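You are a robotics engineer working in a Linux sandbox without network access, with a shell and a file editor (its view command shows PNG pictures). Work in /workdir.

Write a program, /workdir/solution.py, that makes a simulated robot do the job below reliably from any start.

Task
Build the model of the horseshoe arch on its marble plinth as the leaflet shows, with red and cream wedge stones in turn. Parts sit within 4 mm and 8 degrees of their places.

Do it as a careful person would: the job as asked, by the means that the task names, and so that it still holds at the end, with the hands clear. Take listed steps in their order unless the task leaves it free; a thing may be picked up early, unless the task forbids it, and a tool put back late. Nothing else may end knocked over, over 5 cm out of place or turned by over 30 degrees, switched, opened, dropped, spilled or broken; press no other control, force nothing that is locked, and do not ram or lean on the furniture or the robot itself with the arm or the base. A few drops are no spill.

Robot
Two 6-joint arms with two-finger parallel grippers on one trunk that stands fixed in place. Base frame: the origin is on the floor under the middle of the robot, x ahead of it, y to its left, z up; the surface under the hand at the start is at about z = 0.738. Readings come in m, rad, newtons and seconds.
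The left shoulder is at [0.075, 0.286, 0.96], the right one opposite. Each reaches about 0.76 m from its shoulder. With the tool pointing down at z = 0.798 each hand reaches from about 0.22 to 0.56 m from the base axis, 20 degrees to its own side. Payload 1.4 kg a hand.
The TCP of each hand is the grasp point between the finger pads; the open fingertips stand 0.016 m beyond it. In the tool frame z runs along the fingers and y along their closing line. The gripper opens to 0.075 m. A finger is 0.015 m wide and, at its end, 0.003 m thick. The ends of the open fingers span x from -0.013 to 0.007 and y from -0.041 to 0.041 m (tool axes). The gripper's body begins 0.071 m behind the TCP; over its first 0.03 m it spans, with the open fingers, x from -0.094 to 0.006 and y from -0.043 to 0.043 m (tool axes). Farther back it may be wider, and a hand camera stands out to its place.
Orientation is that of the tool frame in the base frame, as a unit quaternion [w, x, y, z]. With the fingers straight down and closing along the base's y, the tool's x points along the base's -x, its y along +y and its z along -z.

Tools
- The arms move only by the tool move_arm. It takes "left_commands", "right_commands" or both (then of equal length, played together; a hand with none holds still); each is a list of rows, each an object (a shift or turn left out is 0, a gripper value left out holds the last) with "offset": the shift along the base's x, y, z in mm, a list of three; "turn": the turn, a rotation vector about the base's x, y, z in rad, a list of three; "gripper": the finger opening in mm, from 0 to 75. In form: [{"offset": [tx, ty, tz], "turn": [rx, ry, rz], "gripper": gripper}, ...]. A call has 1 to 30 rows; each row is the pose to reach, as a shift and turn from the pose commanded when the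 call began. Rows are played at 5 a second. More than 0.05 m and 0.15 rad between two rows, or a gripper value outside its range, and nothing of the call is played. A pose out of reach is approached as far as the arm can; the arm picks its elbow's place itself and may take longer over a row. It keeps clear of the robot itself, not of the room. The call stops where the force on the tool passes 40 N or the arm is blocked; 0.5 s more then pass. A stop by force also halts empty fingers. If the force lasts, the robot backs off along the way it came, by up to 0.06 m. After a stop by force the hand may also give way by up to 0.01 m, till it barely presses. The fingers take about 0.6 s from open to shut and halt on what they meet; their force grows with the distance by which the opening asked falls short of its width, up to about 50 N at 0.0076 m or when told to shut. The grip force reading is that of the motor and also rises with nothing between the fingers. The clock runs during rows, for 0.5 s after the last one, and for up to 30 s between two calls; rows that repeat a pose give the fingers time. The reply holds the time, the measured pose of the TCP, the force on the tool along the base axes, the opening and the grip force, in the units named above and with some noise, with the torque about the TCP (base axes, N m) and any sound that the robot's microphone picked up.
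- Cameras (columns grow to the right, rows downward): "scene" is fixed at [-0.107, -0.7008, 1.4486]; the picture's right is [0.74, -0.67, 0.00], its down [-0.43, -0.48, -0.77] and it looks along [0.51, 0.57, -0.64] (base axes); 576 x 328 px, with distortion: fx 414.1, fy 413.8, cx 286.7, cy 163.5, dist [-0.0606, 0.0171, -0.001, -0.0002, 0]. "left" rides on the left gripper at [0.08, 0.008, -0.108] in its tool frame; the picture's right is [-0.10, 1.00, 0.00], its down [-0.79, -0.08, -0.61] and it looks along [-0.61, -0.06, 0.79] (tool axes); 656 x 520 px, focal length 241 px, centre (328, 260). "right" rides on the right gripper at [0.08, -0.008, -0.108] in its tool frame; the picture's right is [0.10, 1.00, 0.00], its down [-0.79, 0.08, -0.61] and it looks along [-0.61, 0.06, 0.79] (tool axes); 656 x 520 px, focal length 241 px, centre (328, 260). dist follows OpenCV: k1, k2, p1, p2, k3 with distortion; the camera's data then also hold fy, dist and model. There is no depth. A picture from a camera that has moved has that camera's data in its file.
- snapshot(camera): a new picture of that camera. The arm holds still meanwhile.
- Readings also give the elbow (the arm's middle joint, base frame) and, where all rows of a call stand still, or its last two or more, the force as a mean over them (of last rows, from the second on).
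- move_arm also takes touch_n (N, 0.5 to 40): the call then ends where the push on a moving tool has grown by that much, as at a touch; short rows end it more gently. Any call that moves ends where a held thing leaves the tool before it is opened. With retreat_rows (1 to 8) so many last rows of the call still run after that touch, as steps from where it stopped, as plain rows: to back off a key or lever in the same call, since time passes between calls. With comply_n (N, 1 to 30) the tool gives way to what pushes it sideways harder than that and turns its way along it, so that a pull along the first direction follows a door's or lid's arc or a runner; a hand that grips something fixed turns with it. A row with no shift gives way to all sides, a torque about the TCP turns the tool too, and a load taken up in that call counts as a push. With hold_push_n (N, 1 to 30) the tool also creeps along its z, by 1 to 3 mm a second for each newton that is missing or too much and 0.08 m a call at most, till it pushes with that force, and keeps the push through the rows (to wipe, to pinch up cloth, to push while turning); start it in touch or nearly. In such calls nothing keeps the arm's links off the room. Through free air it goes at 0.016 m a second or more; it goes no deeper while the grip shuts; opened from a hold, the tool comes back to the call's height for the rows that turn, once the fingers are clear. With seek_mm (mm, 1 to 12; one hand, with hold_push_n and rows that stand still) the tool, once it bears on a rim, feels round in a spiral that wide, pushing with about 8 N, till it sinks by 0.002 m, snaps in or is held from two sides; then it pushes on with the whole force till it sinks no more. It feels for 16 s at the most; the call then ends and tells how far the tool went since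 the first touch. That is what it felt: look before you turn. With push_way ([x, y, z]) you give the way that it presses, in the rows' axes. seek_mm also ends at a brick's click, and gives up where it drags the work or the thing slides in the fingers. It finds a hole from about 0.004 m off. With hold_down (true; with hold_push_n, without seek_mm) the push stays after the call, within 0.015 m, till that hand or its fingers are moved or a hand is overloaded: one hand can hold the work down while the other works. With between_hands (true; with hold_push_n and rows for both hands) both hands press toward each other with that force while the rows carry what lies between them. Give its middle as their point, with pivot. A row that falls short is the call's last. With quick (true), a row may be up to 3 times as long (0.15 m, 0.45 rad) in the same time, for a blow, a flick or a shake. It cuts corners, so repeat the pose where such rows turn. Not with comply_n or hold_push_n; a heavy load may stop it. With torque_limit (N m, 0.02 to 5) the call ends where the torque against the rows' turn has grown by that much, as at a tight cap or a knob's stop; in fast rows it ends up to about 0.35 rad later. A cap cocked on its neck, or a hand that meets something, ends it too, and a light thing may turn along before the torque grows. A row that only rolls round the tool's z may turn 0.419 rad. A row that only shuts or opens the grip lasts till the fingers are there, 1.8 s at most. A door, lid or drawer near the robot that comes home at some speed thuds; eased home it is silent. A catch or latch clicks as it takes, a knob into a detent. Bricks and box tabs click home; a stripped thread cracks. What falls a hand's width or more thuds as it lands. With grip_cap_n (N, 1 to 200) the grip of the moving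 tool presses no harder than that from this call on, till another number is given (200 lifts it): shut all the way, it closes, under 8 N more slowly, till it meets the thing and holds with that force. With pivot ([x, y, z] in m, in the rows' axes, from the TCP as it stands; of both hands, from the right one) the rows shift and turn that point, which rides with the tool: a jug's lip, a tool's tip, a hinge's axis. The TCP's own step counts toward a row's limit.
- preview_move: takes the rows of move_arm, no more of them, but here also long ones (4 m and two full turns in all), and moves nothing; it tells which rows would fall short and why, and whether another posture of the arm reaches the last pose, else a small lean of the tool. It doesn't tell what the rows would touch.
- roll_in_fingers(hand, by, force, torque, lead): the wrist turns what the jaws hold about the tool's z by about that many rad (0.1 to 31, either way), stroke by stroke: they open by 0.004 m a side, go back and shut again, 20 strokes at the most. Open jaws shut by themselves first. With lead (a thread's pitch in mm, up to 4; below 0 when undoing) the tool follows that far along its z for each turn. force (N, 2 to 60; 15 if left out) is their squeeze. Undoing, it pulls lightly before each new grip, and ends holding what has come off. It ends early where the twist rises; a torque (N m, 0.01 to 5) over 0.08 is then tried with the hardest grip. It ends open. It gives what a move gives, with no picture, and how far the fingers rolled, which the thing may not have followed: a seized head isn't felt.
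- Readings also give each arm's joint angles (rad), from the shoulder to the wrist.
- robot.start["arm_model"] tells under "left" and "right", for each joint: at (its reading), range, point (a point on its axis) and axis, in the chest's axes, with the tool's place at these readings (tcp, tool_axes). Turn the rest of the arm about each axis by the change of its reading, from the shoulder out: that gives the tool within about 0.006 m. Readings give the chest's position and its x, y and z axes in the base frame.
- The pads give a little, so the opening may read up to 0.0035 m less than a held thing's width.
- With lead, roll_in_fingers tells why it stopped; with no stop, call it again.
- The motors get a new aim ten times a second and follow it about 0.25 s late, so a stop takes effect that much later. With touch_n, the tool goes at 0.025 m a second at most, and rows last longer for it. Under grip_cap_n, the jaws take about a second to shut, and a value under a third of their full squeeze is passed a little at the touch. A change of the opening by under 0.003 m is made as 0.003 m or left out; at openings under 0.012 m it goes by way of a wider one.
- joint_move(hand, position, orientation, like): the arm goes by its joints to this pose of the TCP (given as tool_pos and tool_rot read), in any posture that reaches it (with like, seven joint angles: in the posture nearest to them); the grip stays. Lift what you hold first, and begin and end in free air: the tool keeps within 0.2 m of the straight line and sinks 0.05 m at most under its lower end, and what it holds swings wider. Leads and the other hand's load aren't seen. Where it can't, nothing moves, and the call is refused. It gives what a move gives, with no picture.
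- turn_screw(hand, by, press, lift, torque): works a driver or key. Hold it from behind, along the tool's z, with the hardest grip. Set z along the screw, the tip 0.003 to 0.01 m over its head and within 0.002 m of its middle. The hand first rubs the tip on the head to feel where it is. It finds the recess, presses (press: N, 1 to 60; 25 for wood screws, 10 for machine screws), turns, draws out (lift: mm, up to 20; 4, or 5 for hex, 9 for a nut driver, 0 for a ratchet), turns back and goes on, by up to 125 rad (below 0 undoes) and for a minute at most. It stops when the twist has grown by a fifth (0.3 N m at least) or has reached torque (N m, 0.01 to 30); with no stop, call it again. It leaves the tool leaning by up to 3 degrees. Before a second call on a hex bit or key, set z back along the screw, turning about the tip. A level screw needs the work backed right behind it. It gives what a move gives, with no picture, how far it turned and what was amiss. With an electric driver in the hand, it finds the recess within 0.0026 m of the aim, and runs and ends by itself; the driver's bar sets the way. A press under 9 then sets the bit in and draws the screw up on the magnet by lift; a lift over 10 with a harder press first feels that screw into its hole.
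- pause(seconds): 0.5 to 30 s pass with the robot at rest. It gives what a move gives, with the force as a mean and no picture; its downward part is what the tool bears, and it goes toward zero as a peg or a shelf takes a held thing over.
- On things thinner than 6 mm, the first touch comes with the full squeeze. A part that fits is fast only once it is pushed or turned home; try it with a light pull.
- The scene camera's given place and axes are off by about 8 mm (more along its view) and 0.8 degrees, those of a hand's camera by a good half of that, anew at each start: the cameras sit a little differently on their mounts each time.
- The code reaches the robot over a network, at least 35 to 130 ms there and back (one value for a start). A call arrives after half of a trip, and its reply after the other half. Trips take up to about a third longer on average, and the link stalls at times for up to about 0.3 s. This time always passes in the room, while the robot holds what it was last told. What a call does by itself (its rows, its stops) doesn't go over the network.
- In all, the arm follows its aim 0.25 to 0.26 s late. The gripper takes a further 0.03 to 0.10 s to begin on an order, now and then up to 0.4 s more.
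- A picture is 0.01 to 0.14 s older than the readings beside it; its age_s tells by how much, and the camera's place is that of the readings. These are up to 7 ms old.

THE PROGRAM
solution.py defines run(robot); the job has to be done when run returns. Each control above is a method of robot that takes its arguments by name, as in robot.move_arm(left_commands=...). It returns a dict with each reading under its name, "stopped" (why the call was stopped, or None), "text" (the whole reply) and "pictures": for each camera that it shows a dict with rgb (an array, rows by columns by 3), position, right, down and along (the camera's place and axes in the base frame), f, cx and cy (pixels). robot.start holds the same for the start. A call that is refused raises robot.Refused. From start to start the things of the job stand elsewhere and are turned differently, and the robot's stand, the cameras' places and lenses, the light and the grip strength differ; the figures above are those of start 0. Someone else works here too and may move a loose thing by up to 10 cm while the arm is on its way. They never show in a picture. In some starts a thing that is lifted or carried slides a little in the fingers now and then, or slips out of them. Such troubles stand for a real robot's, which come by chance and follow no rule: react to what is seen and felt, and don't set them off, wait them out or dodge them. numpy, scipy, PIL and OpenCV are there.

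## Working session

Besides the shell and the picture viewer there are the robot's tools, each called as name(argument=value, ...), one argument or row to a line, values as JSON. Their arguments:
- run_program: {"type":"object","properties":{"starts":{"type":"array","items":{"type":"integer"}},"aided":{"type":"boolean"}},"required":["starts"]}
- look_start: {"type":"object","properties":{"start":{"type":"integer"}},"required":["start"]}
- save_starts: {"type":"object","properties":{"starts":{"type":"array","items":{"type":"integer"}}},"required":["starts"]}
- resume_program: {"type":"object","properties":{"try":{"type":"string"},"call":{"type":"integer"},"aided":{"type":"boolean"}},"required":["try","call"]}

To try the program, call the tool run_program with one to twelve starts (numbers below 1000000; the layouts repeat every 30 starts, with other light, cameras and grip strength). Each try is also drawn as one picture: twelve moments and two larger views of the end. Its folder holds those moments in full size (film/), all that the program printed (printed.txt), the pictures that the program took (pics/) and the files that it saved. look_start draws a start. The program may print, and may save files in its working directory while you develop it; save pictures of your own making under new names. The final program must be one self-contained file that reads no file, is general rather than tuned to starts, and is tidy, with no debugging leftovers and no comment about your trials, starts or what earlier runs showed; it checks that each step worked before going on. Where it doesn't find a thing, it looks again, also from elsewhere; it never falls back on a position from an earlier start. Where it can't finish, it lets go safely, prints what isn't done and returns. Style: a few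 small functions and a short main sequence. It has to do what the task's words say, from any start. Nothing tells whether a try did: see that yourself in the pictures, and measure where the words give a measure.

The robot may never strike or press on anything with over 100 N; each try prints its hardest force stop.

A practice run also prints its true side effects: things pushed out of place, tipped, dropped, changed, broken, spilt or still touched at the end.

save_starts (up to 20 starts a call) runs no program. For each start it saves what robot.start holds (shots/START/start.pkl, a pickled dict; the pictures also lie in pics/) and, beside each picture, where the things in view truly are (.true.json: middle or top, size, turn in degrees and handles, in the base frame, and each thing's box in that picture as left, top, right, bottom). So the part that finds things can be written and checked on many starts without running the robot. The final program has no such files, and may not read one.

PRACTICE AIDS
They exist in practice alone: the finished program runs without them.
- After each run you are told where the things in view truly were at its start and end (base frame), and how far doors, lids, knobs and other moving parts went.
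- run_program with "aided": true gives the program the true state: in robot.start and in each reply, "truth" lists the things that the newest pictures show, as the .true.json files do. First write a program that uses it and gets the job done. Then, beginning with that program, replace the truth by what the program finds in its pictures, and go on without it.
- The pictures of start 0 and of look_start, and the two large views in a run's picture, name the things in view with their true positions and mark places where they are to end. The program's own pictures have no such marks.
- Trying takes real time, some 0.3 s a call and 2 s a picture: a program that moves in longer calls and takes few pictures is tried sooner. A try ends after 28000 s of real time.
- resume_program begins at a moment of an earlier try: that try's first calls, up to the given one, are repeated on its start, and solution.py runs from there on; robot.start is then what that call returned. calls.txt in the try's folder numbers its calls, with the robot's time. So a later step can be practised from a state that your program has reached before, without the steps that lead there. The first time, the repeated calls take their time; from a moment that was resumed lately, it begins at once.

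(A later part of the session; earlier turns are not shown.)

```bash
cd /workdir; for r in 015_start9 015_start0 015_start12; do echo == $r; grep -E "SETBACK|END| pick | place " runs/$r/log.txt | cut -c1-135 | awk '{k=$4 $5 $6 $7 $8 $9; if(k!=p)print; p=k}' | head -75; done
```

```text
== 015_start9
  27    57   22  pick St(foot [479. 421. 738.]) 3 left tilt 18 grip [-0.   0.   7.5] w38 cost 1.5 q [-28.  58.  77.  49.  73.  79.]
  38    86   25  place St(foot [464. 105. 760.]) 180 left tilt 19 grip [ 0.6 -0.6  7.1] w38 cost 3.7 q [ 39.  47.  94.  36. 107. -97.]
  63   150   31  pick St(foot [ 340. -325.  738.]) 303 right tilt 18 grip [-0.   0.   9.8] w38 cost 1.8 q [-27.  28. 137.  16.  72.  88
  78   187   34  place St(foot [458. -38. 760.]) 361 right tilt 19 grip [-0.3  0.   9.9] w38 cost 3.5 q [ 21.  51.  86.  40.  71. 103.]
  93   225   39  pick St(shaft [ 474. -407.  738.]) 176 right tilt 24 grip [ 0.  0. 53.] w24 cost 1.6 q [-16.  31. 110.  15.  93.  11.]
 106   254   41  place St(shaft [457. -39. 776.]) 241 right tilt 24 grip [-0.2 -0.6 52.7] w23 cost 3.2 q [ 36.  40.  84.  41. 108.  56.
 132   316   46  pick St(shaft [401. 284. 738.]) 55 left tilt 30 grip [ 0.  0. 53.] w24 cost 1.6 q [ -5.  21. 125.  19.  63. -58.]
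 142   344   49  place St(shaft [464. 105. 776.]) 120 left tilt 30 grip [-0.1 -0.  53.9] w23 cost 3.5 q [ 20.  39.  86.  45.  60. -68.]
 157   379   53  pick St(capital [ 346. -243.  738.]) 177 right tilt 18 grip [-0.  0. 15.] w41 cost 1.5 q [ 13.  21. 135.  18. 107.  75
 169   410   55  place St(capital [457. -39. 846.]) 241 right tilt 18 grip [-0.4  0.7 15.2] w41 cost 3.1 q [33. 38. 79. 44. 91.  9.]
 195   469   60  pick St(capital [473. 285. 738.]) 2 left tilt 12 grip [ 0.  0. 15.] w41 cost 1.5 q [ 14.  48.  92.  41. 101. -80.]
 209   505   62  place St(capital [464. 105. 846.]) 120 left tilt 12 grip [ 0.3 -0.4 14.9] w41 cost 3.1 q [  36.   38.   83.   56.  101
 231   554   65  pick St(springer [323. 135. 738.]) 9 left tilt 24 grip [ 1.  0. 20.] w30 cost 1.6 q [ 35.  19. 139.  -0. 100.  28.]
 242   580   67  place St(springer [464. 105. 870.]) 360 left tilt 24 grip [ 0.8  0.  20. ] w30 cost 3.2 q [ 22.  36.  75.  60.  66. -6
 264   628   70  pick St(springer [ 448. -310.  738.]) 369 right tilt 24 grip [ 1.  0. 20.] w30 cost 1.6 q [ -0.  30. 121.   8. 102.  3
 274   654   71  place St(springer [457. -39. 870.]) 721 right tilt 24 grip [ 0.5 -0.1 20.3] w30 cost 3.3 q [ 29.  38.  73.  55.  69. -
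 289   686   73  pick St(tympanum [234. 445. 738.]) 54 left tilt 36 grip [ 0.  0. 58.] w37 cost 1.7 q [-23.   1. 151.  16. 124.  74.]
 301   715   76  place St(tympanum [460.  33. 878.]) 120 left tilt 36 grip [ 0.4 -0.1 59.6] w37 cost 3.3 q [ 27.  37.  66.  61.  56. -5
 325   770   82  pick St(red [262.   9. 751.]) 610 right tilt 20 grip [0. 0. 4.] w30 cost 1.5 q [ 54.  31. 119.  16.  74. -44.]
 336   803   85  place St(red [457. -40. 918.]) 1201 right tilt 20 grip [-0.4 -0.   3.9] w30 cost 3.4 q [ 30.  39.  64.  65.  73. -51.]
 355   841   88  pick St(red [415. 355. 751.]) 111 left tilt 26 grip [0. 0. 9.] w30 cost 1.8 q [-25.  56.  83.  56.  69.  53.]
 371   878   90  place St(red [463. 106. 918.]) 600 left tilt 27 grip [-0.1  0.1  8.8] w30 cost 3.8 q [10. 34. 82. 61. 63. 99.]
 392   921   93  pick St(cream [330. -22. 751.]) 44 left tilt 16 grip [0. 0. 4.] w30 cost 1.5 q [ 51.  42. 100.  22.  87.  -2.]
 403   948   96  place St(cream [457. -31. 943.]) 600 left tilt 36 grip [-0.8 -0.   4.4] w30 cost 3.4 q [ 34.  43.  54.  61.  58. -51.]
 416   974   98  pick St(cream [310. 231. 751.]) 66 left tilt 44 grip [0. 0. 9.] w30 cost 2.1 q [ -5.  15. 160. -19.  51. -52.]
 426   999  101  place St(cream [462.  97. 943.]) 600 left tilt 24 grip [0.4 0.  8.3] w30 cost 3.6 q [ 23.  36.  63.  73.  67. -67.]
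 445  1036  104  pick St(red [ 495. -204.  751.]) 646 right tilt 4 grip [0. 0. 4.] w30 cost 1.5 q [ 7. 49. 86. 44. 93. 86.]
 456  1066  105  place St(red [462.  81. 962.]) 1201 right tilt 44 grip [ 0.9 -0.   3.6] w30 cost 3.5 q [ 35.  41.  57.  50.  57. -38.]
 476  1110  110  pick St(red [ 252. -107.  751.]) 46 left tilt 4 grip [0. 0. 4.] w30 cost 1.5 q [65. 58. 69. 49. 89.  7.]
 487  1144  114  place St(red [458. -15. 962.]) 600 left tilt 44 grip [-0.2  0.   4.7] w30 cost 3.7 q [ 30.  37.  63.  56.  50. -52.]
 504  1178  117  pick St(cream [ 384. -152.  751.]) 650 right tilt 20 grip [0. 0. 4.] w30 cost 1.6 q [  6.  34. 124.  19.  70. 100.]
 515  1208  120  place St(cream [461.  59. 975.]) 1201 right tilt 40 grip [ 1.5 -0.   3.7] w30 cost 3.5 q [ 34.  42.  51.  60.  59. -41
 537  1256  125  pick St(cream [222.  94. 751.]) 409 left tilt 14 grip [-5.  0. 11.] w30 cost 2.2 q [ 31.  18. 147.  12.  75. 103.]
 548  1287  127  place St(cream [458.   8. 975.]) 600 left tilt 46 grip [-5.4  0.1 10.8] w30 cost 3.6 q [ 26.  34.  63.  60.  47. -56.]
 571  1337  130  pick St(red [246. 192. 751.]) 411 left tilt 26 grip [-5.  0. 11.] w30 cost 2.1 q [ -6.  21. 153.  10.  64.  82.]
 584  1368  133  place St(red [459.  33. 980.]) 600 left tilt 54 grip [-5.5 -0.  10.7] w30 cost 4.5 q [ 20.  30.  73.  56.  38. -60.]
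 602  1414  135    !! SETBACK the red wedge stone did not go in
 604  1417  135  place St(red [459.  33. 980.]) 600 left tilt 54 grip [-5.5 -0.1 10.5] w30 cost 4.4 q [ 20.  30.  73.  55.  38. -61.]
 627  1468  138    !! SETBACK the red wedge stone did not go in
 629  1470  138  place St(red [459.  34. 980.]) 600 left tilt 54 grip [-5.3 -0.1 10.5] w30 cost 4.3 q [ 20.  30.  74.  55.  38. -61.]
 646  1509  140    !! SETBACK the red wedge stone did not go in
 648  1512  140  place St(red [459.  34. 980.]) 600 left tilt 55 grip [-5.3 -0.5 10.7] w30 cost 4.3 q [ 20.  29.  74.  55.  37. -61.]
 669  1558  143    !! SETBACK the red wedge stone did not go in
 671  1561  143  place St(red [459.  34. 980.]) 600 left tilt 55 grip [-5.4 -0.5 10.7] w30 cost 4.3 q [ 19.  30.  74.  55.  37. -62.]
 692  1607  145    !! SETBACK the red wedge stone did not go in
 694  1610  146  place St(red [459.  34. 980.]) 600 left tilt 56 grip [-5.3 -0.5 10.8] w30 cost 4.2 q [ 19.  30.  74.  55.  36. -62.]
 720  1668  149  END seat 0 foot [-0.3 -0.2 -0. ] 0.4
 720  1668  149  END seat 1 foot [-0.8  1.8 -0. ] 0.5
 720  1668  149  END seat 2 shaft [0.4 0.9 0.1] 0.4
 720  1668  149  END seat 3 shaft [-0.7 -0.   0.3] 0.9
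 720  1668  149  END seat 4 capital [0.5 1.1 0.3] 0.2
 720  1668  149  END seat 5 capital [-1.   0.8  0.5] 0.4
 720  1668  149  END seat 6 springer [ 0.4  0.4 -0. ] 0.1
 720  1668  149  END seat 7 springer [-0.1  0.2  0.3] 0.3
 720  1668  149  END seat 8 tympanum [ 1.1 -0.1  1. ] 0.5
 720  1668  149  END seat 9 red [0.  0.8 0.4] 0.6
 720  1668  149  END seat 10 red [-1.4  0.1 -0.2] 0.7
 720  1668  149  END seat 11 cream [0.2 0.5 0.1] 0.3
 720  1668  149  END seat 12 cream [-1.8  0.4 -0.3] 0.3
 720  1668  149  END seat 13 red [0.2 0.6 0.5] 0.9
 720  1668  149  END seat 14 red [ 0.7  0.  -0.7] 1.9
 720  1668  149  END seat 15 cream [0.9 0.9 0.4] 0.5
 720  1668  149  END seat 16 cream [ 0.5  0.4 -0.8] 0.5
 720  1668  149  END seat 17 red [0.9 0.7 0.7] 1.2
== 015_start0
  20    42   17  pick St(foot [ 574. -428.  738.]) 303 right tilt 18 grip [0.  0.  9.8] w38 cost 1.8 q [-27.  69.  55.  56.  71.  96.]
  33    74   19  place St(foot [ 481. -101.  760.]) 361 right tilt 19 grip [-0.3 -0.1 10.7] w37 cost 3.3 q [11. 52. 83. 46. 70. 91.]
  54   122   25  pick St(foot [229. 159. 738.]) 4 left tilt 24 grip [ 0.  -0.   7.5] w38 cost 1.6 q [ 10.  28. 143.  21.  65.  71.]
  68   158   30  place St(foot [481.  43. 760.]) 180 left tilt 24 grip [-0.1  0.4  7.1] w38 cost 3.9 q [  44.   54.   84.   38.  110. -
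  93   219   36  pick St(shaft [ 437. -507.  738.]) 176 right tilt 24 grip [ 0. -0. 53.] w24 cost 1.6 q [-32.  31. 109.  16.  89.   3.]
 104   247   38  place St(shaft [ 481. -101.  776.]) 241 right tilt 24 grip [ 0.  -0.  53.2] w23 cost 3.2 q [ 27.  35.  92.  35. 104.  
 127   299   43  pick St(shaft [ 306. -104.  738.]) 174 right tilt 36 grip [-0.  0. 53.] w24 cost 1.7 q [ 25.  17. 133.  23.  53. -74.]
 137   323   45  place St(shaft [482.  44. 776.]) 241 right tilt 36 grip [-0.  -0.1 53.3] w23 cost 3.4 q [ 43.  45.  79.  29. 113.  43.
 155   366   49  pick St(capital [ 418. -216.  738.]) 177 right tilt 18 grip [-0.  0. 15.] w41 cost 1.5 q [ 13.  31. 118.  21. 104.  60
 168   394   51  place St(capital [ 481. -101.  846.]) 241 right tilt 18 grip [ 0.6 -0.8 14.9] w41 cost 3.1 q [24. 35. 85. 43. 87. -1.]
 194   451   56  pick St(capital [320. 181. 738.]) 176 right tilt 24 grip [ 0.  0. 15.] w41 cost 1.6 q [61. 57. 71. 28. 87.  1.]
 206   478   59  place St(capital [482.  43. 846.]) 241 right tilt 24 grip [-0.2  0.  15.8] w41 cost 3.1 q [38. 48. 64. 45. 86. -2.]
 235   542   63  pick St(springer [ 390. -365.  738.]) 470 right tilt 30 grip [ 1.  0. 20.] w30 cost 1.6 q [ -6.  28. 125.  24. 119.  8
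 239   554   65   !! SETBACK the springer block is not where it was
 239   554   65  pick St(springer [ 390. -371.  738.]) 369 right tilt 24 grip [ 1.  0. 20.] w30 cost 1.6 q [-10.  28. 124.  25. 112.  8
 247   570   66  place St(springer [ 481. -100.  870.]) 721 right tilt 24 grip [ 0.6 -0.1 20.8] w30 cost 3.2 q [ 20.  37.  74.  61.  66
 269   626   68    !! SETBACK the springer block did not go in
 271   629   68  place St(springer [ 481. -100.  870.]) 721 right tilt 39 grip [-2.7 -0.4 26.3] w30 cost 3.2 q [ 15.  33.  83.  53.  51
 294   682   71    !! SETBACK the springer block did not go in
 296   685   71  place St(springer [ 481. -100.  870.]) 721 right tilt 39 grip [-2.8 -0.9 25.9] w30 cost 3.2 q [ 15.  33.  82.  54.  51
 311   722   73    !! SETBACK the springer block did not go in
 313   725   73  place St(springer [ 481. -100.  870.]) 721 right tilt 46 grip [-2.9 -1.  28.3] w30 cost 3.3 q [ 12.  33.  85.  51.  44
 336   778   76    !! SETBACK the springer block did not go in
 338   782   76  place St(springer [ 481. -100.  870.]) 721 right tilt 46 grip [-2.4 -0.8 26.7] w30 cost 3.3 q [ 12.  33.  85.  51.  44
 357   827   78    !! SETBACK the springer block did not go in
 359   830   78  place St(springer [ 481. -101.  870.]) 721 right tilt 56 grip [-1.8 -0.9 28.9] w30 cost 3.4 q [  9.  33.  89.  48.  34
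 382   884   81    !! SETBACK the springer block did not go in
 384   888   81  place St(springer [ 481. -101.  870.]) 721 right tilt 54 grip [-1.6 -0.6 28.5] w30 cost 3.4 q [  9.  32.  89.  47.  35
 399   925   83    !! SETBACK the springer block did not go in
 401   928   83  place St(springer [ 481. -101.  870.]) 721 right tilt 54 grip [-1.6 -0.5 28.1] w30 cost 3.4 q [  9.  32.  89.  46.  36
 424   981   86    !! SETBACK the springer block did not go in
 426   984   86  place St(springer [ 481. -101.  870.]) 721 right tilt 54 grip [-1.6 -0.4 27.8] w30 cost 3.4 q [  9.  32.  90.  46.  36
 443  1024   88    !! SETBACK the springer block did not go in
 445  1028   88  place St(springer [ 481. -101.  870.]) 721 right tilt 52 grip [-2.2 -0.4 29.4] w30 cost 3.4 q [ 10.  32.  89.  47.  38
 468  1080   90    !! SETBACK the springer block did not go in
 470  1083   90  place St(springer [ 481. -101.  870.]) 721 right tilt 52 grip [-2.2 -0.4 29.1] w30 cost 3.4 q [ 10.  32.  89.  47.  38
 493  1136   93    !! SETBACK the springer block did not go in
 495  1140   93  place St(springer [ 481. -101.  870.]) 721 right tilt 54 grip [-2.2 -0.5 27.3] w30 cost 3.4 q [  9.  32.  90.  45.  35
 518  1193   96    !! SETBACK the springer block did not go in
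 520  1196   96  place St(springer [ 481. -101.  870.]) 721 right tilt 52 grip [-3.2 -0.4 20.4] w30 cost 3.3 q [ 10.  32.  90.  45.  38
 540  1246   98    !! SETBACK the springer block did not go in
 542  1249   98  place St(springer [ 481. -101.  870.]) 721 right tilt 55 grip [-4.3 -0.9 22.8] w30 cost 3.4 q [  9.  33.  90.  46.  35
 559  1292  100    !! SETBACK the springer block did not go in
 560  1294  100   !! SETBACK the arm fell short
 560  1294  100  place St(springer [ 481. -101.  870.]) 721 right tilt 49 grip [-3.8 -1.1 20.7] w30 cost 3.3 q [ 11.  33.  87.  49.  40
 583  1348  105    !! SETBACK the springer block did not go in
 585  1351  105  place St(springer [ 480. -102.  870.]) 721 right tilt 57 grip [-13.7  -1.7  28.5] w30 cost 3.4 q [ 10.  35.  86.  50. 
 608  1403  108    !! SETBACK the springer block did not go in
 610  1406  108  place St(springer [ 480. -102.  870.]) 721 right tilt 55 grip [-16.   -2.1  26.5] w30 cost 3.4 q [ 11.  34.  86.  49. 
 633  1458  110    !! SETBACK the springer block did not go in
 635  1461  111  place St(springer [ 480. -102.  870.]) 721 right tilt 53 grip [-15.7  -2.1  25.9] w30 cost 3.4 q [ 11.  35.  85.  50. 
 658  1513  113    !! SETBACK the springer block did not go in
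 660  1516  114  place St(springer [ 480. -102.  870.]) 721 right tilt 53 grip [-15.9  -2.1  25.8] w30 cost 3.4 q [ 11.  35.  85.  51. 
 683  1569  117    !! SETBACK the springer block did not go in
 685  1572  117  place St(springer [ 480. -102.  870.]) 721 right tilt 50 grip [-3.9 -1.3 19.6] w30 cost 3.3 q [ 10.  33.  88.  48.  39
 708  1624  120    !! SETBACK the springer block did not go in
 710  1626  120  place St(springer [ 480. -102.  870.]) 721 right tilt 60 grip [-13.7  -1.9  30.1] w30 cost 3.5 q [  8.  35.  88.  49. 
 733  1679  122    !! SETBACK the springer block did not go in
 735  1682  122  place St(springer [ 480. -103.  870.]) 721 right tilt 57 grip [-15.6  -2.1  28.1] w30 cost 3.4 q [ 10.  34.  87.  49. 
 758  1734  125    !! SETBACK the springer block did not go in
 760  1736  125  place St(springer [ 480. -103.  870.]) 721 right tilt 54 grip [-16.   -2.   26.4] w30 cost 3.4 q [ 10.  34.  86.  50. 
 783  1788  128    !! SETBACK the springer block did not go in
 785  1791  128  END seat 0 foot [-1.4 -0.5 -0.7] 0.7
 785  1791  128  END seat 1 foot [-0.4 -0.4  0.1] 1.4
 785  1791  128  END seat 2 shaft [0.6 0.6 0.4] 0.8
 785  1791  128  END seat 3 shaft [ 0.5  0.2 -0.8] 0.5
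 785  1791  128  END seat 4 capital [-2.8 -0.  -1.1] 0.2
 785  1791  128  END seat 5 capital [-3.4 -0.1 -1.3] 0.3
== 015_start12
  23    50   20  pick St(foot [ 421. -348.  738.]) 304 right tilt 24 grip [0.  0.  9.8] w38 cost 2.0 q [-24.  41. 115.  23.  66.  93.]
  37    88   22  place St(foot [480. -36. 760.]) 361 right tilt 25 grip [-0.   0.   9.1] w38 cost 3.6 q [ 20.  55.  80.  37.  66. 107.]
  60   140   27  pick St(foot [359. 322. 738.]) 52 left tilt 48 grip [0.  0.  7.5] w38 cost 2.0 q [ 13.  24. 155. -31. 129.  46.]
  74   173   30  place St(foot [470. 108. 760.]) 180 left tilt 49 grip [-0.4 -0.7  8.3] w38 cost 3.9 q [ 25.  33. 131. -35.  90.  -2.]
  97   226   35  pick St(shaft [480. 255. 738.]) 56 left tilt 24 grip [ 0.  0. 53.] w24 cost 1.6 q [  7.  32. 110.  13.  94.   7.]
 108   251   38  place St(shaft [469. 107. 776.]) 120 left tilt 24 grip [ 0.1 -0.1 53.9] w23 cost 3.2 q [ 27.  34.  94.  29. 103.  28.]
 134   309   42  pick St(shaft [ 585. -119.  738.]) 175 right tilt 30 grip [ 0.  0. 53.] w24 cost 1.6 q [20. 55. 68. 26. 93.  7.]
 146   340   46  place St(shaft [479. -36. 776.]) 241 right tilt 30 grip [-0.1  0.1 52.8] w23 cost 3.2 q [ 28.  44.  79.  36.  67. -47.
 169   392   50  pick St(capital [521. 333. 738.]) 58 left tilt 12 grip [ 0.  0. 15.] w41 cost 1.5 q [-4. 52. 80. 34. 89. -8.]
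 181   422   53  place St(capital [469. 108. 846.]) 120 left tilt 13 grip [-0.2 -0.9 15.6] w41 cost 3.1 q [25. 41. 74. 51. 93. 12.]
 205   475   57  pick St(capital [ 499. -176.  738.]) 177 right tilt 18 grip [ 0.  0. 15.] w41 cost 1.5 q [17. 48. 89. 25. 95. 16.]
 217   505   60  place St(capital [479. -36. 846.]) 241 right tilt 18 grip [ 0.3 -0.2 15.1] w41 cost 3.1 q [32. 47. 64. 50. 88. -2.]
 238   550   64  pick St(springer [ 641. -310.  738.]) 584 right tilt 48 grip [ 2.  0. 28.] w30 cost 2.1 q [ -8.  62.  69.  13.  55. -3
 247   569   65  place St(springer [470. 108. 870.]) 721 right tilt 49 grip [ 2.2  0.  27.6] w30 cost 4.1 q [ 36.  54.  53.  41.  50. -
 270   617   69  pick St(springer [650. 351. 738.]) 253 left tilt 36 grip [ 3.  0. 31.] w40 cost 3.2 q [ -0.  69.  47.  36. 117.  42.]
 283   651   72  place St(springer [480. -36. 870.]) 360 left tilt 36 grip [ 2.8 -0.2 31.7] w40 cost 3.2 q [ 44.  45.  62.  45. 116.  4
 306   701   77  pick St(tympanum [442. 420. 738.]) 55 left tilt 30 grip [ 0.  0. 58.] w37 cost 1.6 q [-11.  32. 107.  29. 118.  67.]
 316   725   80  place St(tympanum [474.  36. 878.]) 120 left tilt 30 grip [ 0.1 -0.1 58.8] w37 cost 3.2 q [ 27.  40.  61.  60.  65. -5
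 340   778   87  pick St(red [368. -75. 751.]) 608 right tilt 32 grip [0. 0. 4.] w30 cost 1.6 q [ 27.  37. 112.  22.  59. -73.]
 353   814   90  place St(red [480. -37. 918.]) 1201 right tilt 33 grip [ 1.2 -0.   3.6] w29 cost 3.5 q [ 25.  46.  56.  65.  59. -66.]
 372   850   93  pick St(red [620. 235. 751.]) 8 left tilt 32 grip [0. 0. 4.] w30 cost 1.7 q [  1.  73.  41.  52.  61. -67.]
 388   890   96  place St(red [470. 108. 918.]) 600 left tilt 32 grip [ 3.2 -0.1  4.7] w29 cost 3.3 q [ 18.  32.  77.  56.  61. -66.]
 403   918   98  pick St(cream [326.  51. 751.]) 7 left tilt 38 grip [0. 0. 4.] w30 cost 1.7 q [ 33.  28. 133.  -8.  60. -48.]
 411   937   99  place St(cream [470.  99. 943.]) 600 left tilt 18 grip [ 0.6 -0.   4. ] w29 cost 3.5 q [ 24.  39.  59.  72.  74. -62.]
 430   974  103  pick St(cream [470. 102. 946.]) 6 left tilt 29 grip [0. 0. 4.] w30 cost 1.7 q [ 20.  33.  69.  63.  64. -64.]
 443   998  104  place St(cream [470. 100. 943.]) 600 left tilt 24 grip [-0.3  0.1  5.1] w30 cost 3.5 q [ 22.  36.  64.  68.  68. -64.]
 462  1032  107  pick St(cream [ 405. -275.  751.]) 653 right tilt 38 grip [0. 0. 4.] w30 cost 2.3 q [-15.  63.  79.  63.  61.  47.]
 473  1060  109  place St(cream [478. -29. 943.]) 1201 right tilt 18 grip [-0.2  0.   4.2] w29 cost 3.7 q [ 22.  45.  54.  74.  72. 109
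 494  1102  113  pick St(red [ 509. -239.  751.]) 644 right tilt 16 grip [0. 0. 4.] w30 cost 1.5 q [  8.  53.  78.  45. 105.  77.]
 506  1129  115  place St(red [470.  83. 962.]) 1201 right tilt 56 grip [ 0.1 -0.   4.1] w30 cost 3.8 q [ 32.  46.  56.  43.  42. -47.]
 528  1177  121  pick St(red [372. 222. 751.]) 47 left tilt 2 grip [0. 0. 4.] w30 cost 2.4 q [  5.  27. 129.  21.  88. 111.]
 537  1202  123  place St(red [477. -13. 962.]) 600 left tilt 39 grip [-0.9 -0.   4.1] w29 cost 3.4 q [ 30.  42.  53.  59.  59. -51.]
 559  1249  128  pick St(cream [430. 227. 751.]) 49 left tilt 14 grip [0. 0. 4.] w30 cost 1.5 q [ -2.  41. 108.  31.  76.  84.]
 572  1281  131  place St(cream [475.  10. 975.]) 600 left tilt 46 grip [-1.6  0.   4.2] w29 cost 3.5 q [ 25.  34.  67.  51.  51. -53.]
 594  1328  135  pick St(cream [ 420. -155.  751.]) 648 right tilt 8 grip [0. 0. 4.] w30 cost 1.7 q [ 12.  40. 108.  30.  82. 103.]
 607  1360  137  place St(cream [472.  61. 975.]) 1201 right tilt 52 grip [-0.  -0.   4.4] w29 cost 3.6 q [ 30.  46.  50.  54.  44. -51
 629  1406  141  pick St(red [ 364. -157.  751.]) 712 right tilt 32 grip [0. 0. 9.] w30 cost 1.8 q [ 4. 52. 98. 46. 61. 59.]
 640  1433  143  place St(red [474.  36. 980.]) 1201 right tilt 48 grip [-0.4 -0.   7.7] w29 cost 4.9 q [ 29.  48.  41.  66.  47. -56.]
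 642  1442  144   !! SETBACK the target is not where it was
 642  1442  145  place St(red [474.  36. 980.]) 1201 right tilt 48 grip [-0.4 -0.   7.7] w29 cost 4.9 q [ 29.  48.  41.  66.  47. -56.]
 643  1444  145   !! SETBACK the target is not where it was
 643  1444  145  place St(red [474.  36. 980.]) 1201 right tilt 48 grip [-0.4 -0.   7.7] w29 cost 4.9 q [ 29.  48.  41.  66.  47. -56.]
 644  1446  146   !! SETBACK the target is not where it was
 644  1446  146  place St(red [474.  36. 980.]) 1201 right tilt 48 grip [-0.4 -0.   7.7] w29 cost 4.9 q [ 29.  48.  41.  66.  47. -56.]
 645  1448  146   !! SETBACK the target is not where it was
 645  1448  146  place St(red [474.  36. 980.]) 1201 right tilt 48 grip [-0.4 -0.   7.7] w29 cost 4.9 q [ 29.  48.  41.  66.  47. -56.]
 646  1450  147   !! SETBACK the target is not where it was
 646  1450  147  place St(red [474.  36. 980.]) 1201 right tilt 48 grip [-0.4 -0.   7.7] w29 cost 4.9 q [ 29.  48.  41.  66.  47. -56.]
 647  1452  148   !! SETBACK the target is not where it was
 647  1452  148  place St(red [474.  36. 980.]) 1201 right tilt 48 grip [-0.4 -0.   7.7] w29 cost 4.9 q [ 29.  48.  41.  66.  47. -56.]
 648  1454  148   !! SETBACK the target is not where it was
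 648  1454  148  place St(red [474.  36. 980.]) 1201 right tilt 48 grip [-0.4 -0.   7.7] w29 cost 4.9 q [ 29.  48.  41.  66.  47. -56.]
 649  1456  149   !! SETBACK the target is not where it was
 649  1456  149  place St(red [474.  36. 980.]) 1201 right tilt 48 grip [-0.4 -0.   7.7] w29 cost 4.9 q [ 29.  48.  41.  66.  47. -56.]
 650  1458  149   !! SETBACK the target is not where it was
 650  1458  150  place St(red [474.  36. 980.]) 1201 right tilt 48 grip [-0.4 -0.   7.7] w29 cost 4.9 q [ 29.  48.  41.  66.  47. -56.]
 651  1460  150   !! SETBACK the target is not where it was
 651  1460  150  place St(red [474.  36. 980.]) 1201 right tilt 48 grip [-0.4 -0.   7.7] w29 cost 4.9 q [ 29.  48.  41.  66.  47. -56.]
 652  1462  151   !! SETBACK the target is not where it was
 652  1462  151  place St(red [474.  36. 980.]) 1201 right tilt 48 grip [-0.4 -0.   7.7] w29 cost 4.9 q [ 29.  48.  41.  66.  47. -56.]
 653  1464  151   !! SETBACK the target is not where it was
 653  1464  152  place St(red [474.  36. 980.]) 1201 right tilt 48 grip [-0.4 -0.   7.7] w29 cost 4.9 q [ 29.  48.  41.  66.  47. -56.]
 654  1466  152   !! SETBACK the target is not where it was
 654  1466  152  place St(red [474.  36. 980.]) 1201 right tilt 48 grip [-0.4 -0.   7.7] w29 cost 4.9 q [ 29.  48.  41.  66.  47. -56.]
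 655  1468  153   !! SETBACK the target is not where it was
 655  1468  153  place St(red [474.  36. 980.]) 1201 right tilt 48 grip [-0.4 -0.   7.7] w29 cost 4.9 q [ 29.  48.  41.  66.  47. -56.]
 656  1471  153   !! SETBACK the target is not where it was
 656  1471  153  place St(red [474.  36. 980.]) 1201 right tilt 48 grip [-0.4 -0.   7.7] w29 cost 4.9 q [ 29.  48.  41.  66.  47. -56.]
 657  1473  154   !! SETBACK the target is not where it was
 657  1473  154  place St(red [474.  36. 980.]) 1201 right tilt 48 grip [-0.4 -0.   7.7] w29 cost 4.9 q [ 29.  48.  41.  66.  47. -56.]
 658  1475  155   !! SETBACK the target is not where it was
 658  1475  155  place St(red [474.  36. 980.]) 1201 right tilt 48 grip [-0.4 -0.   7.7] w29 cost 4.9 q [ 29.  48.  41.  66.  47. -56.]
 659  1477  155   !! SETBACK the target is not where it was
 659  1477  155  place St(red [474.  36. 980.]) 1201 right tilt 48 grip [-0.4 -0.   7.7] w29 cost 4.9 q [ 29.  48.  41.  66.  47. -56.]
 660  1479  156   !! SETBACK the target is not where it was
```

View /workdir/runs/015_start9/film.png

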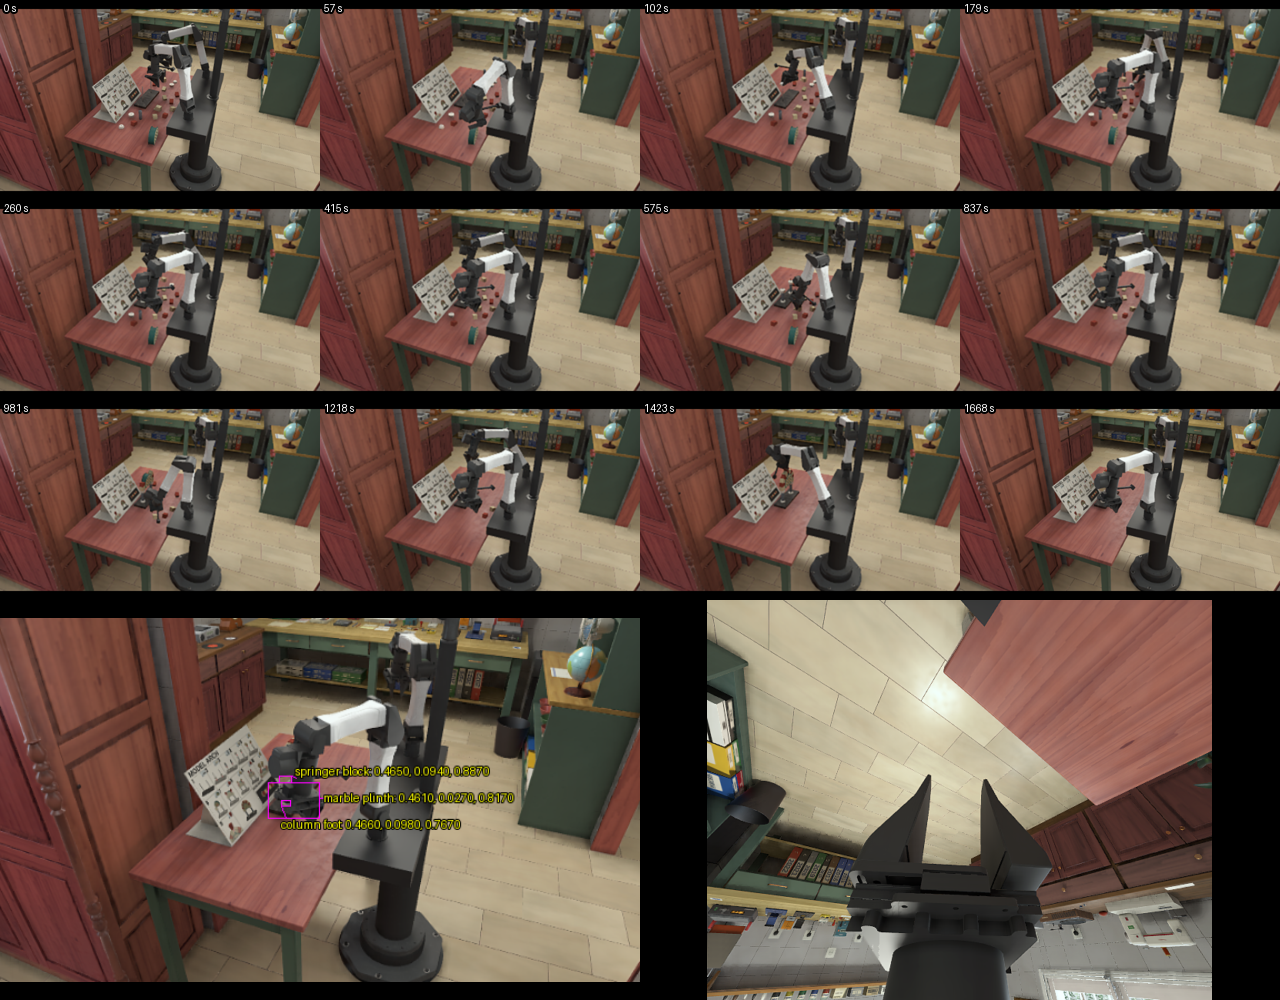

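```bash
cd /workdir && cat > dev/mont.py <<'E'
"""mont.py RUN pics... [crop=x,y,w,h] [raw] [cols=n] [s=scale]-> tmp/m.png"""
import sys,cv2,numpy as np,glob
run=sys.argv[1]; a=sys.argv[2:]; o=dict(x.split('=') for x in a if '=' in x)
x,y,w,h=map(int,o.get('crop','228,160,200,200').split(',')); cols=int(o.get('cols',3)); s=float(o.get('s',2))
ims=[]
for n in [int(v) for v in a if v.isdigit()]:
    if 'raw' in a:
        f=[f for f in sorted(glob.glob(f'/workdir/runs/{run}/pics/*.png')) if not f.split('/')[-1].startswith('000')][n-1]
        im=cv2.imread(f)[y:y+h,x:x+w]
    else: im=cv2.imread(f'/workdir/runs/{run}/ov/{n:03d}.jpg')[2*y:2*(y+h),2*x:2*(x+w)]
    im=cv2.resize(im,(int(w*s),int(h*s)),interpolation=cv2.INTER_CUBIC); cv2.putText(im,str(n),(3,14),0,.5,(255,255,0)); ims.append(im)
cols=min(cols,len(ims)); ims+=[0*ims[0]]*(-len(ims)%cols)
cv2.imwrite('/workdir/tmp/m.png',np.vstack([np.hstack(ims[i:i+cols]) for i in range(0,len(ims),cols)]))
E
awk '$1>=206 && $1<=272' runs/015_start0/log.txt | cut -c1-175; ls runs/015_start0/pics | head -8; python dev/mont.py 015_start0 104 105 106 107 108 109
```

```text
 206   478   58   pic83 r off [ -1.2  -3.6 -10.9] [-16.   8.   2.] w40.9 n18 mar 0.70/0.1 cap 0.74/0.9 red 0.37/0.3  load [-0.3  0.1  0.  -0.5  4.5 -0. ]
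 206   478   58  == advance
 206   478   58  plan_transfer [left right] [capital[319. 178.]] [seat5] 
 206   478   59   -> [[St(capital [319. 178. 766.]) St(capital [482.  43. 846.])] [241]]
 206   478   59  place St(capital [482.  43. 846.]) 241 right tilt 24 grip [-0.2  0.  15.8] w41 cost 3.1 q [38. 48. 64. 45. 86. -2.]
 209   487   60   pic84 r off [-1.7 -0.8 -6.8] [-11.  11.  -0.] w40.9 n18 mar 0.62/0.3 cap 0.67/0.9 sha 0.63/0.7  load [-0.2  0.1  0.  -0.1  3.8  0.5]
 211   491   60   pic85 r off [-0.8 -0.4 -1.6] [-3.  3.  2.] w40.9 n18 mar 0.64/0.3 cap 0.68/0.9 sha 0.63/0.8  load [-0.2  0.1 -0.   0.1  3.9  0.9]
 211   491   60   insert right St(capital [482.  43. 846.]) 
 213   495   60    pic86 r off [-0.3  0.   1.9] [ 1. -0. -3.] w40.9 n18 mar 0.63/0.3 cap 0.70/0.9 sha 0.62/0.8  load [-0.2  0.1 -0.1  0.5  3.5  1.3]
 215   499   61    pic87 r off [0.7 0.3 3.2] [ 3. -3. -1.] w40.9 n18 mar 0.62/0.3 cap 0.68/0.9 sha 0.61/0.8  load [-0.2  0.1 -0.   0.8  3.4  1.7]
 217   503   61    pic88 r off [-1.4  0.2 -0.9] [-0.  5. -2.] w40.9 n18 mar 0.64/0.3 cap 0.68/0.9 sha 0.62/0.8  load [-0.2  0.  -0.1  1.1  3.3  2. ]
 219   507   61    pic89 r off [ 0.2 -0.5 -1.5] [-1.  1.  1.] w40.9 n18 mar 0.65/0.3 cap 0.67/0.9 sha 0.60/0.8  load [-0.2  0.  -0.1  1.3  3.1  2.2]
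 221   512   62    pic90 r off [-0.5 -1.4 -4.2] [-3.  2. -0.] w40.9 n18 mar 0.65/0.3 cap 0.66/0.9 sha 0.62/0.7  load [-0.2  0.  -0.   1.2  3.4  2.6]
 223   516   62    pic91 r off [0.5 0.6 2.6] [ 0. -2.  2.] w40.9 n18 mar 0.63/0.3 cap 0.68/0.9 sha 0.60/0.7  load [-0.2  0.1 -0.   0.6  4.2  3.2]
 226   523   62    pic92 r off [-0.2  0.1  0.2] [-2.  2.  0.] w40.9 n18 mar 0.67/0.3 cap 0.70/0.9 sha 0.62/0.8  load [-0.2  0.1 -0.   0.6  5.1  3.4]
 228   530   63    pic93 r off [0.5 0.4 4.3] [ 2. -4.  3.] w40.9 n18 mar 0.64/0.3 cap 0.70/0.8 sha 0.67/0.5  load [-0.1  0.1 -0.1  0.3  7.2  4. ]
 231   538   63    pic94 r off [-0.2  0.6  2.2] [ 0. -1.  1.] w40.9 n18 mar 0.62/0.3 cap 0.69/0.8 sha 0.62/0.5  load [-0.2  0.1 -0.1  0.4  8.8  4.1]
 235   542   63   pic95 r off [1.7 2.4 7.9] [ 13. -18.   3.] w52.8 n18 mar 0.68/0.3 cap 0.80/0.9 sha 0.57/0.4  
 235   542   63  == advance
 235   542   63  plan_transfer [left right] [springer[589. 177.] springer[ 390. -360.]] [seat6 seat7] 
 235   542   63   -> [[St(springer [ 390. -365.  738.]) St(springer [482.  44. 870.])] [470]]
 235   542   63  pick St(springer [ 390. -365.  738.]) 470 right tilt 30 grip [ 1.  0. 20.] w30 cost 1.6 q [ -6.  28. 125.  24. 119.  86.]
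 239   554   65   forget springer[ 390. -360.] 
 239   554   65   pic96 r off [2.4 2.  4. ] [  7. -10.   1.] w43.9 n18 spr 0.62/1.0 red 0.80/1.0  
 239   554   65   !! SETBACK the springer block is not where it was
 239   554   65  PRINT Trying again: the springer block is not where it was
 239   554   65  == advance
 239   554   65  plan_transfer [left right] [springer[589. 177.] springer[ 390. -376.]] [seat6 seat7] 
 239   554   65   -> [[St(springer [ 390. -371.  738.]) St(springer [ 481. -100.  870.])] [369]]
 239   554   65  pick St(springer [ 390. -371.  738.]) 369 right tilt 24 grip [ 1.  0. 20.] w30 cost 1.6 q [-10.  28. 124.  25. 112.  82.]
 242   560   65   pic97 r off [0.8 1.1 1.4] [ 2. -3.  0.] w43.9 n18 spr 0.53/1.0 red 0.74/1.0  
 244   566   65   pic98 r off [ 0.4 -0.   1. ] [2. 1. 0.] w43.9 n18 spr 0.49/1.0 red 0.80/1.0  
 247   570   66   pic99 r off [-3.6  0.6 -4.4] [ 3. 14. -0.] w29.7 n18 spr 0.45/0.8 red 0.80/1.0  load [ -0.   -0.1  -0.6  11.4   1.3 -10.4]
 247   570   66  == advance
 247   570   66  plan_transfer [left right] [springer[ 386. -375.]] [seat6 seat7] 
 247   570   66   -> [[St(springer [ 386. -370.  773.]) St(springer [ 481. -100.  870.])] [721]]
 247   570   66  place St(springer [ 481. -100.  870.]) 721 right tilt 24 grip [ 0.6 -0.1 20.8] w30 cost 3.2 q [ 20.  37.  74.  61.  66. -63.]
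 251   582   66   pic100 r off [-1.2 -1.8 -2.7] [-7.  6.  1.] w29.7 n18 mar 0.69/0.5 spr 0.50/0.7 cap 0.66/0.7  load [ 0.1 -0.2 -0.8 13.2  0.4 -7.2]
 253   586   67   pic101 r off [-0.3  0.3 -1. ] [ 0.  4. -4.] w29.7 n18 mar 0.68/0.4 spr 0.60/0.8 cap 0.64/0.8  load [  5.3  -0.1   2.7   2.6 243.2   1.7]
 253   586   67   insert right St(springer [ 481. -100.  870.]) 
 255   590   67    pic102 r off [-1.5 -1.1 -3.1] [-5.  4.  1.] w29.7 n18 mar 0.72/0.3 spr 0.53/0.9 cap 0.55/0.8  load [  5.5  -0.1   2.5   2.2 243.9   1.2]
 257   594   67    pic103 r off [ 0.8 -0.9  1.4] [-1.  0. -4.] w29.7 n18 mar 0.73/0.3 spr 0.51/0.9 cap 0.56/0.9  load [  5.6  -0.2   2.5   1.8 245.4   2.2]
 259   598   67    pic104 r off [-0.   0.2 -0.1] [0. 1. 2.] w29.7 n18 mar 0.74/0.3 spr 0.55/0.9 cap 0.56/0.9  load [  5.7  -0.2   2.4   3.1 247.7   4.6]
 261   602   68    pic105 r off [ 0.5 -0.4  0.5] [-1. -2.  1.] w29.7 n18 mar 0.84/0.3 spr 0.53/0.9 cap 0.62/0.7  load [  5.8  -0.3   2.4   4.7 248.7   6.4]
 263   608   68    pic106 r off [-0.2 -1.1 12.5] [  7. -14.  -7.] w29.7 n18 mar 0.57/0.3 spr 0.56/0.9 cap 0.64/0.7  load [  5.8  -0.3   2.3   6.  248.8   8.6]
 266   617   68    pic107 r off [ 0.2 -0.8 12.2] [  8. -14.  -5.] w29.7 n18 mar 0.60/0.3 spr 0.54/0.9 cap 0.66/0.7  load [  5.7  -0.3   2.2   8.4 250.4  11.4]
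 269   626   68    pic108 r off [ 0.4 -0.5 12. ] [ 10. -16.  -4.] w29.7 n18 mar 0.56/0.3 spr 0.57/0.9 cap 0.68/0.7  load [  5.9  -0.4   1.7  11.3 264.   14.9]
 269   626   68    !! SETBACK the springer block did not go in
 271   629   68  PRINT Trying again: the springer block did not go in
 271   629   68  == advance
 271   629   68  plan_transfer [left right] [springer[482. -97.]] [seat6 seat7] 
 271   629   68   -> [[St(springer [ 482. -102.  912.]) St(springer [ 481. -100.  870.])] [721]]
 271   629   68  place St(springer [ 481. -100.  870.]) 721 right tilt 39 grip [-2.7 -0.4 26.3] w30 cost 3.2 q [ 15.  33.  83.  53.  51. -67.]
000_left.json
000_left.png
000_right.json
000_right.png
000_scene.json
000_scene.png
004_left.json
004_left.png
```

View /workdir/tmp/m.png

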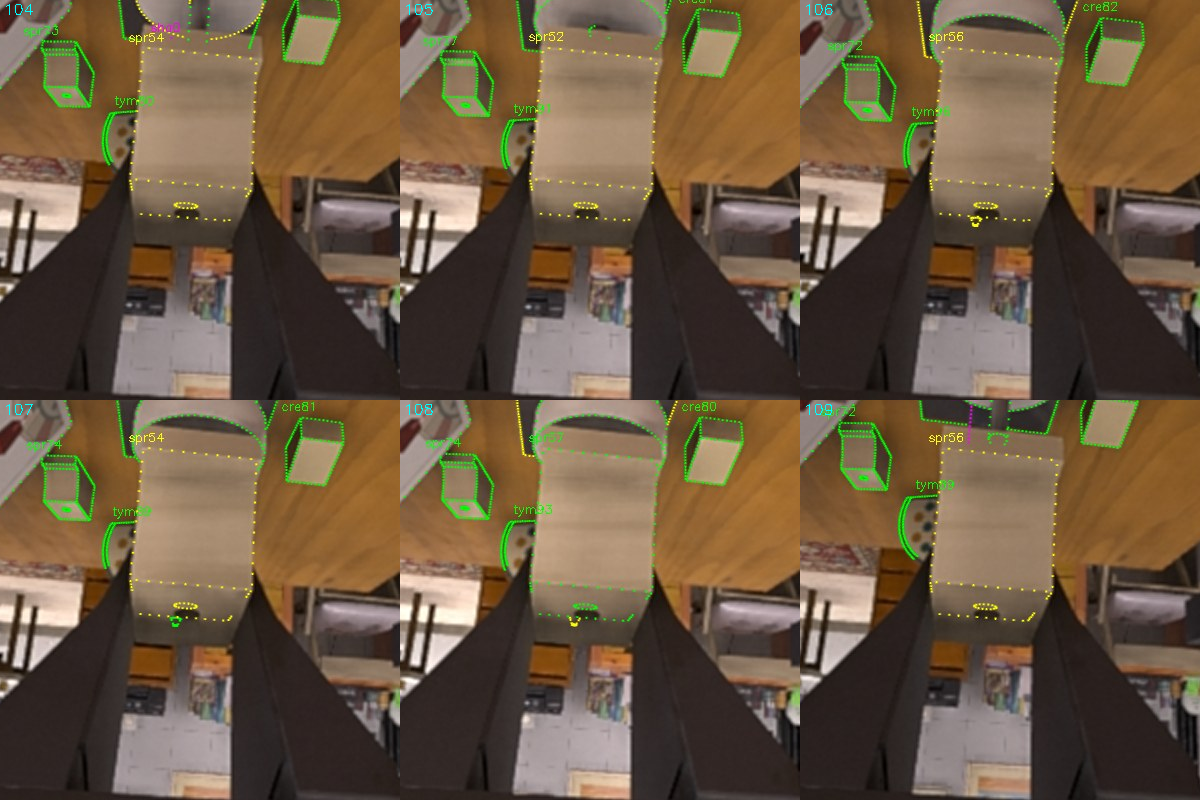

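```bash
cd /workdir && python dev/mont.py 015_start0 96 97 98 crop=228,120,200,200; grep -c forget runs/015_start*/log.txt; grep -A1 forget runs/015_start*/log.txt | cut -c1-170 | head -40
```

```text
runs/015_start0/log.txt:2
runs/015_start12/log.txt:0
runs/015_start9/log.txt:0
runs/015_start0/log.txt:  20    42   11  forget cream[ 186. -359.] 
runs/015_start0/log.txt-  20    42   11  draw_plinth_near 
--
runs/015_start0/log.txt: 239   554   65   forget springer[ 390. -360.] 
runs/015_start0/log.txt- 239   554   65   pic96 r off [2.4 2.  4. ] [  7. -10.   1.] w43.9 n18 spr 0.62/1.0 red 0.80/1.0  
```

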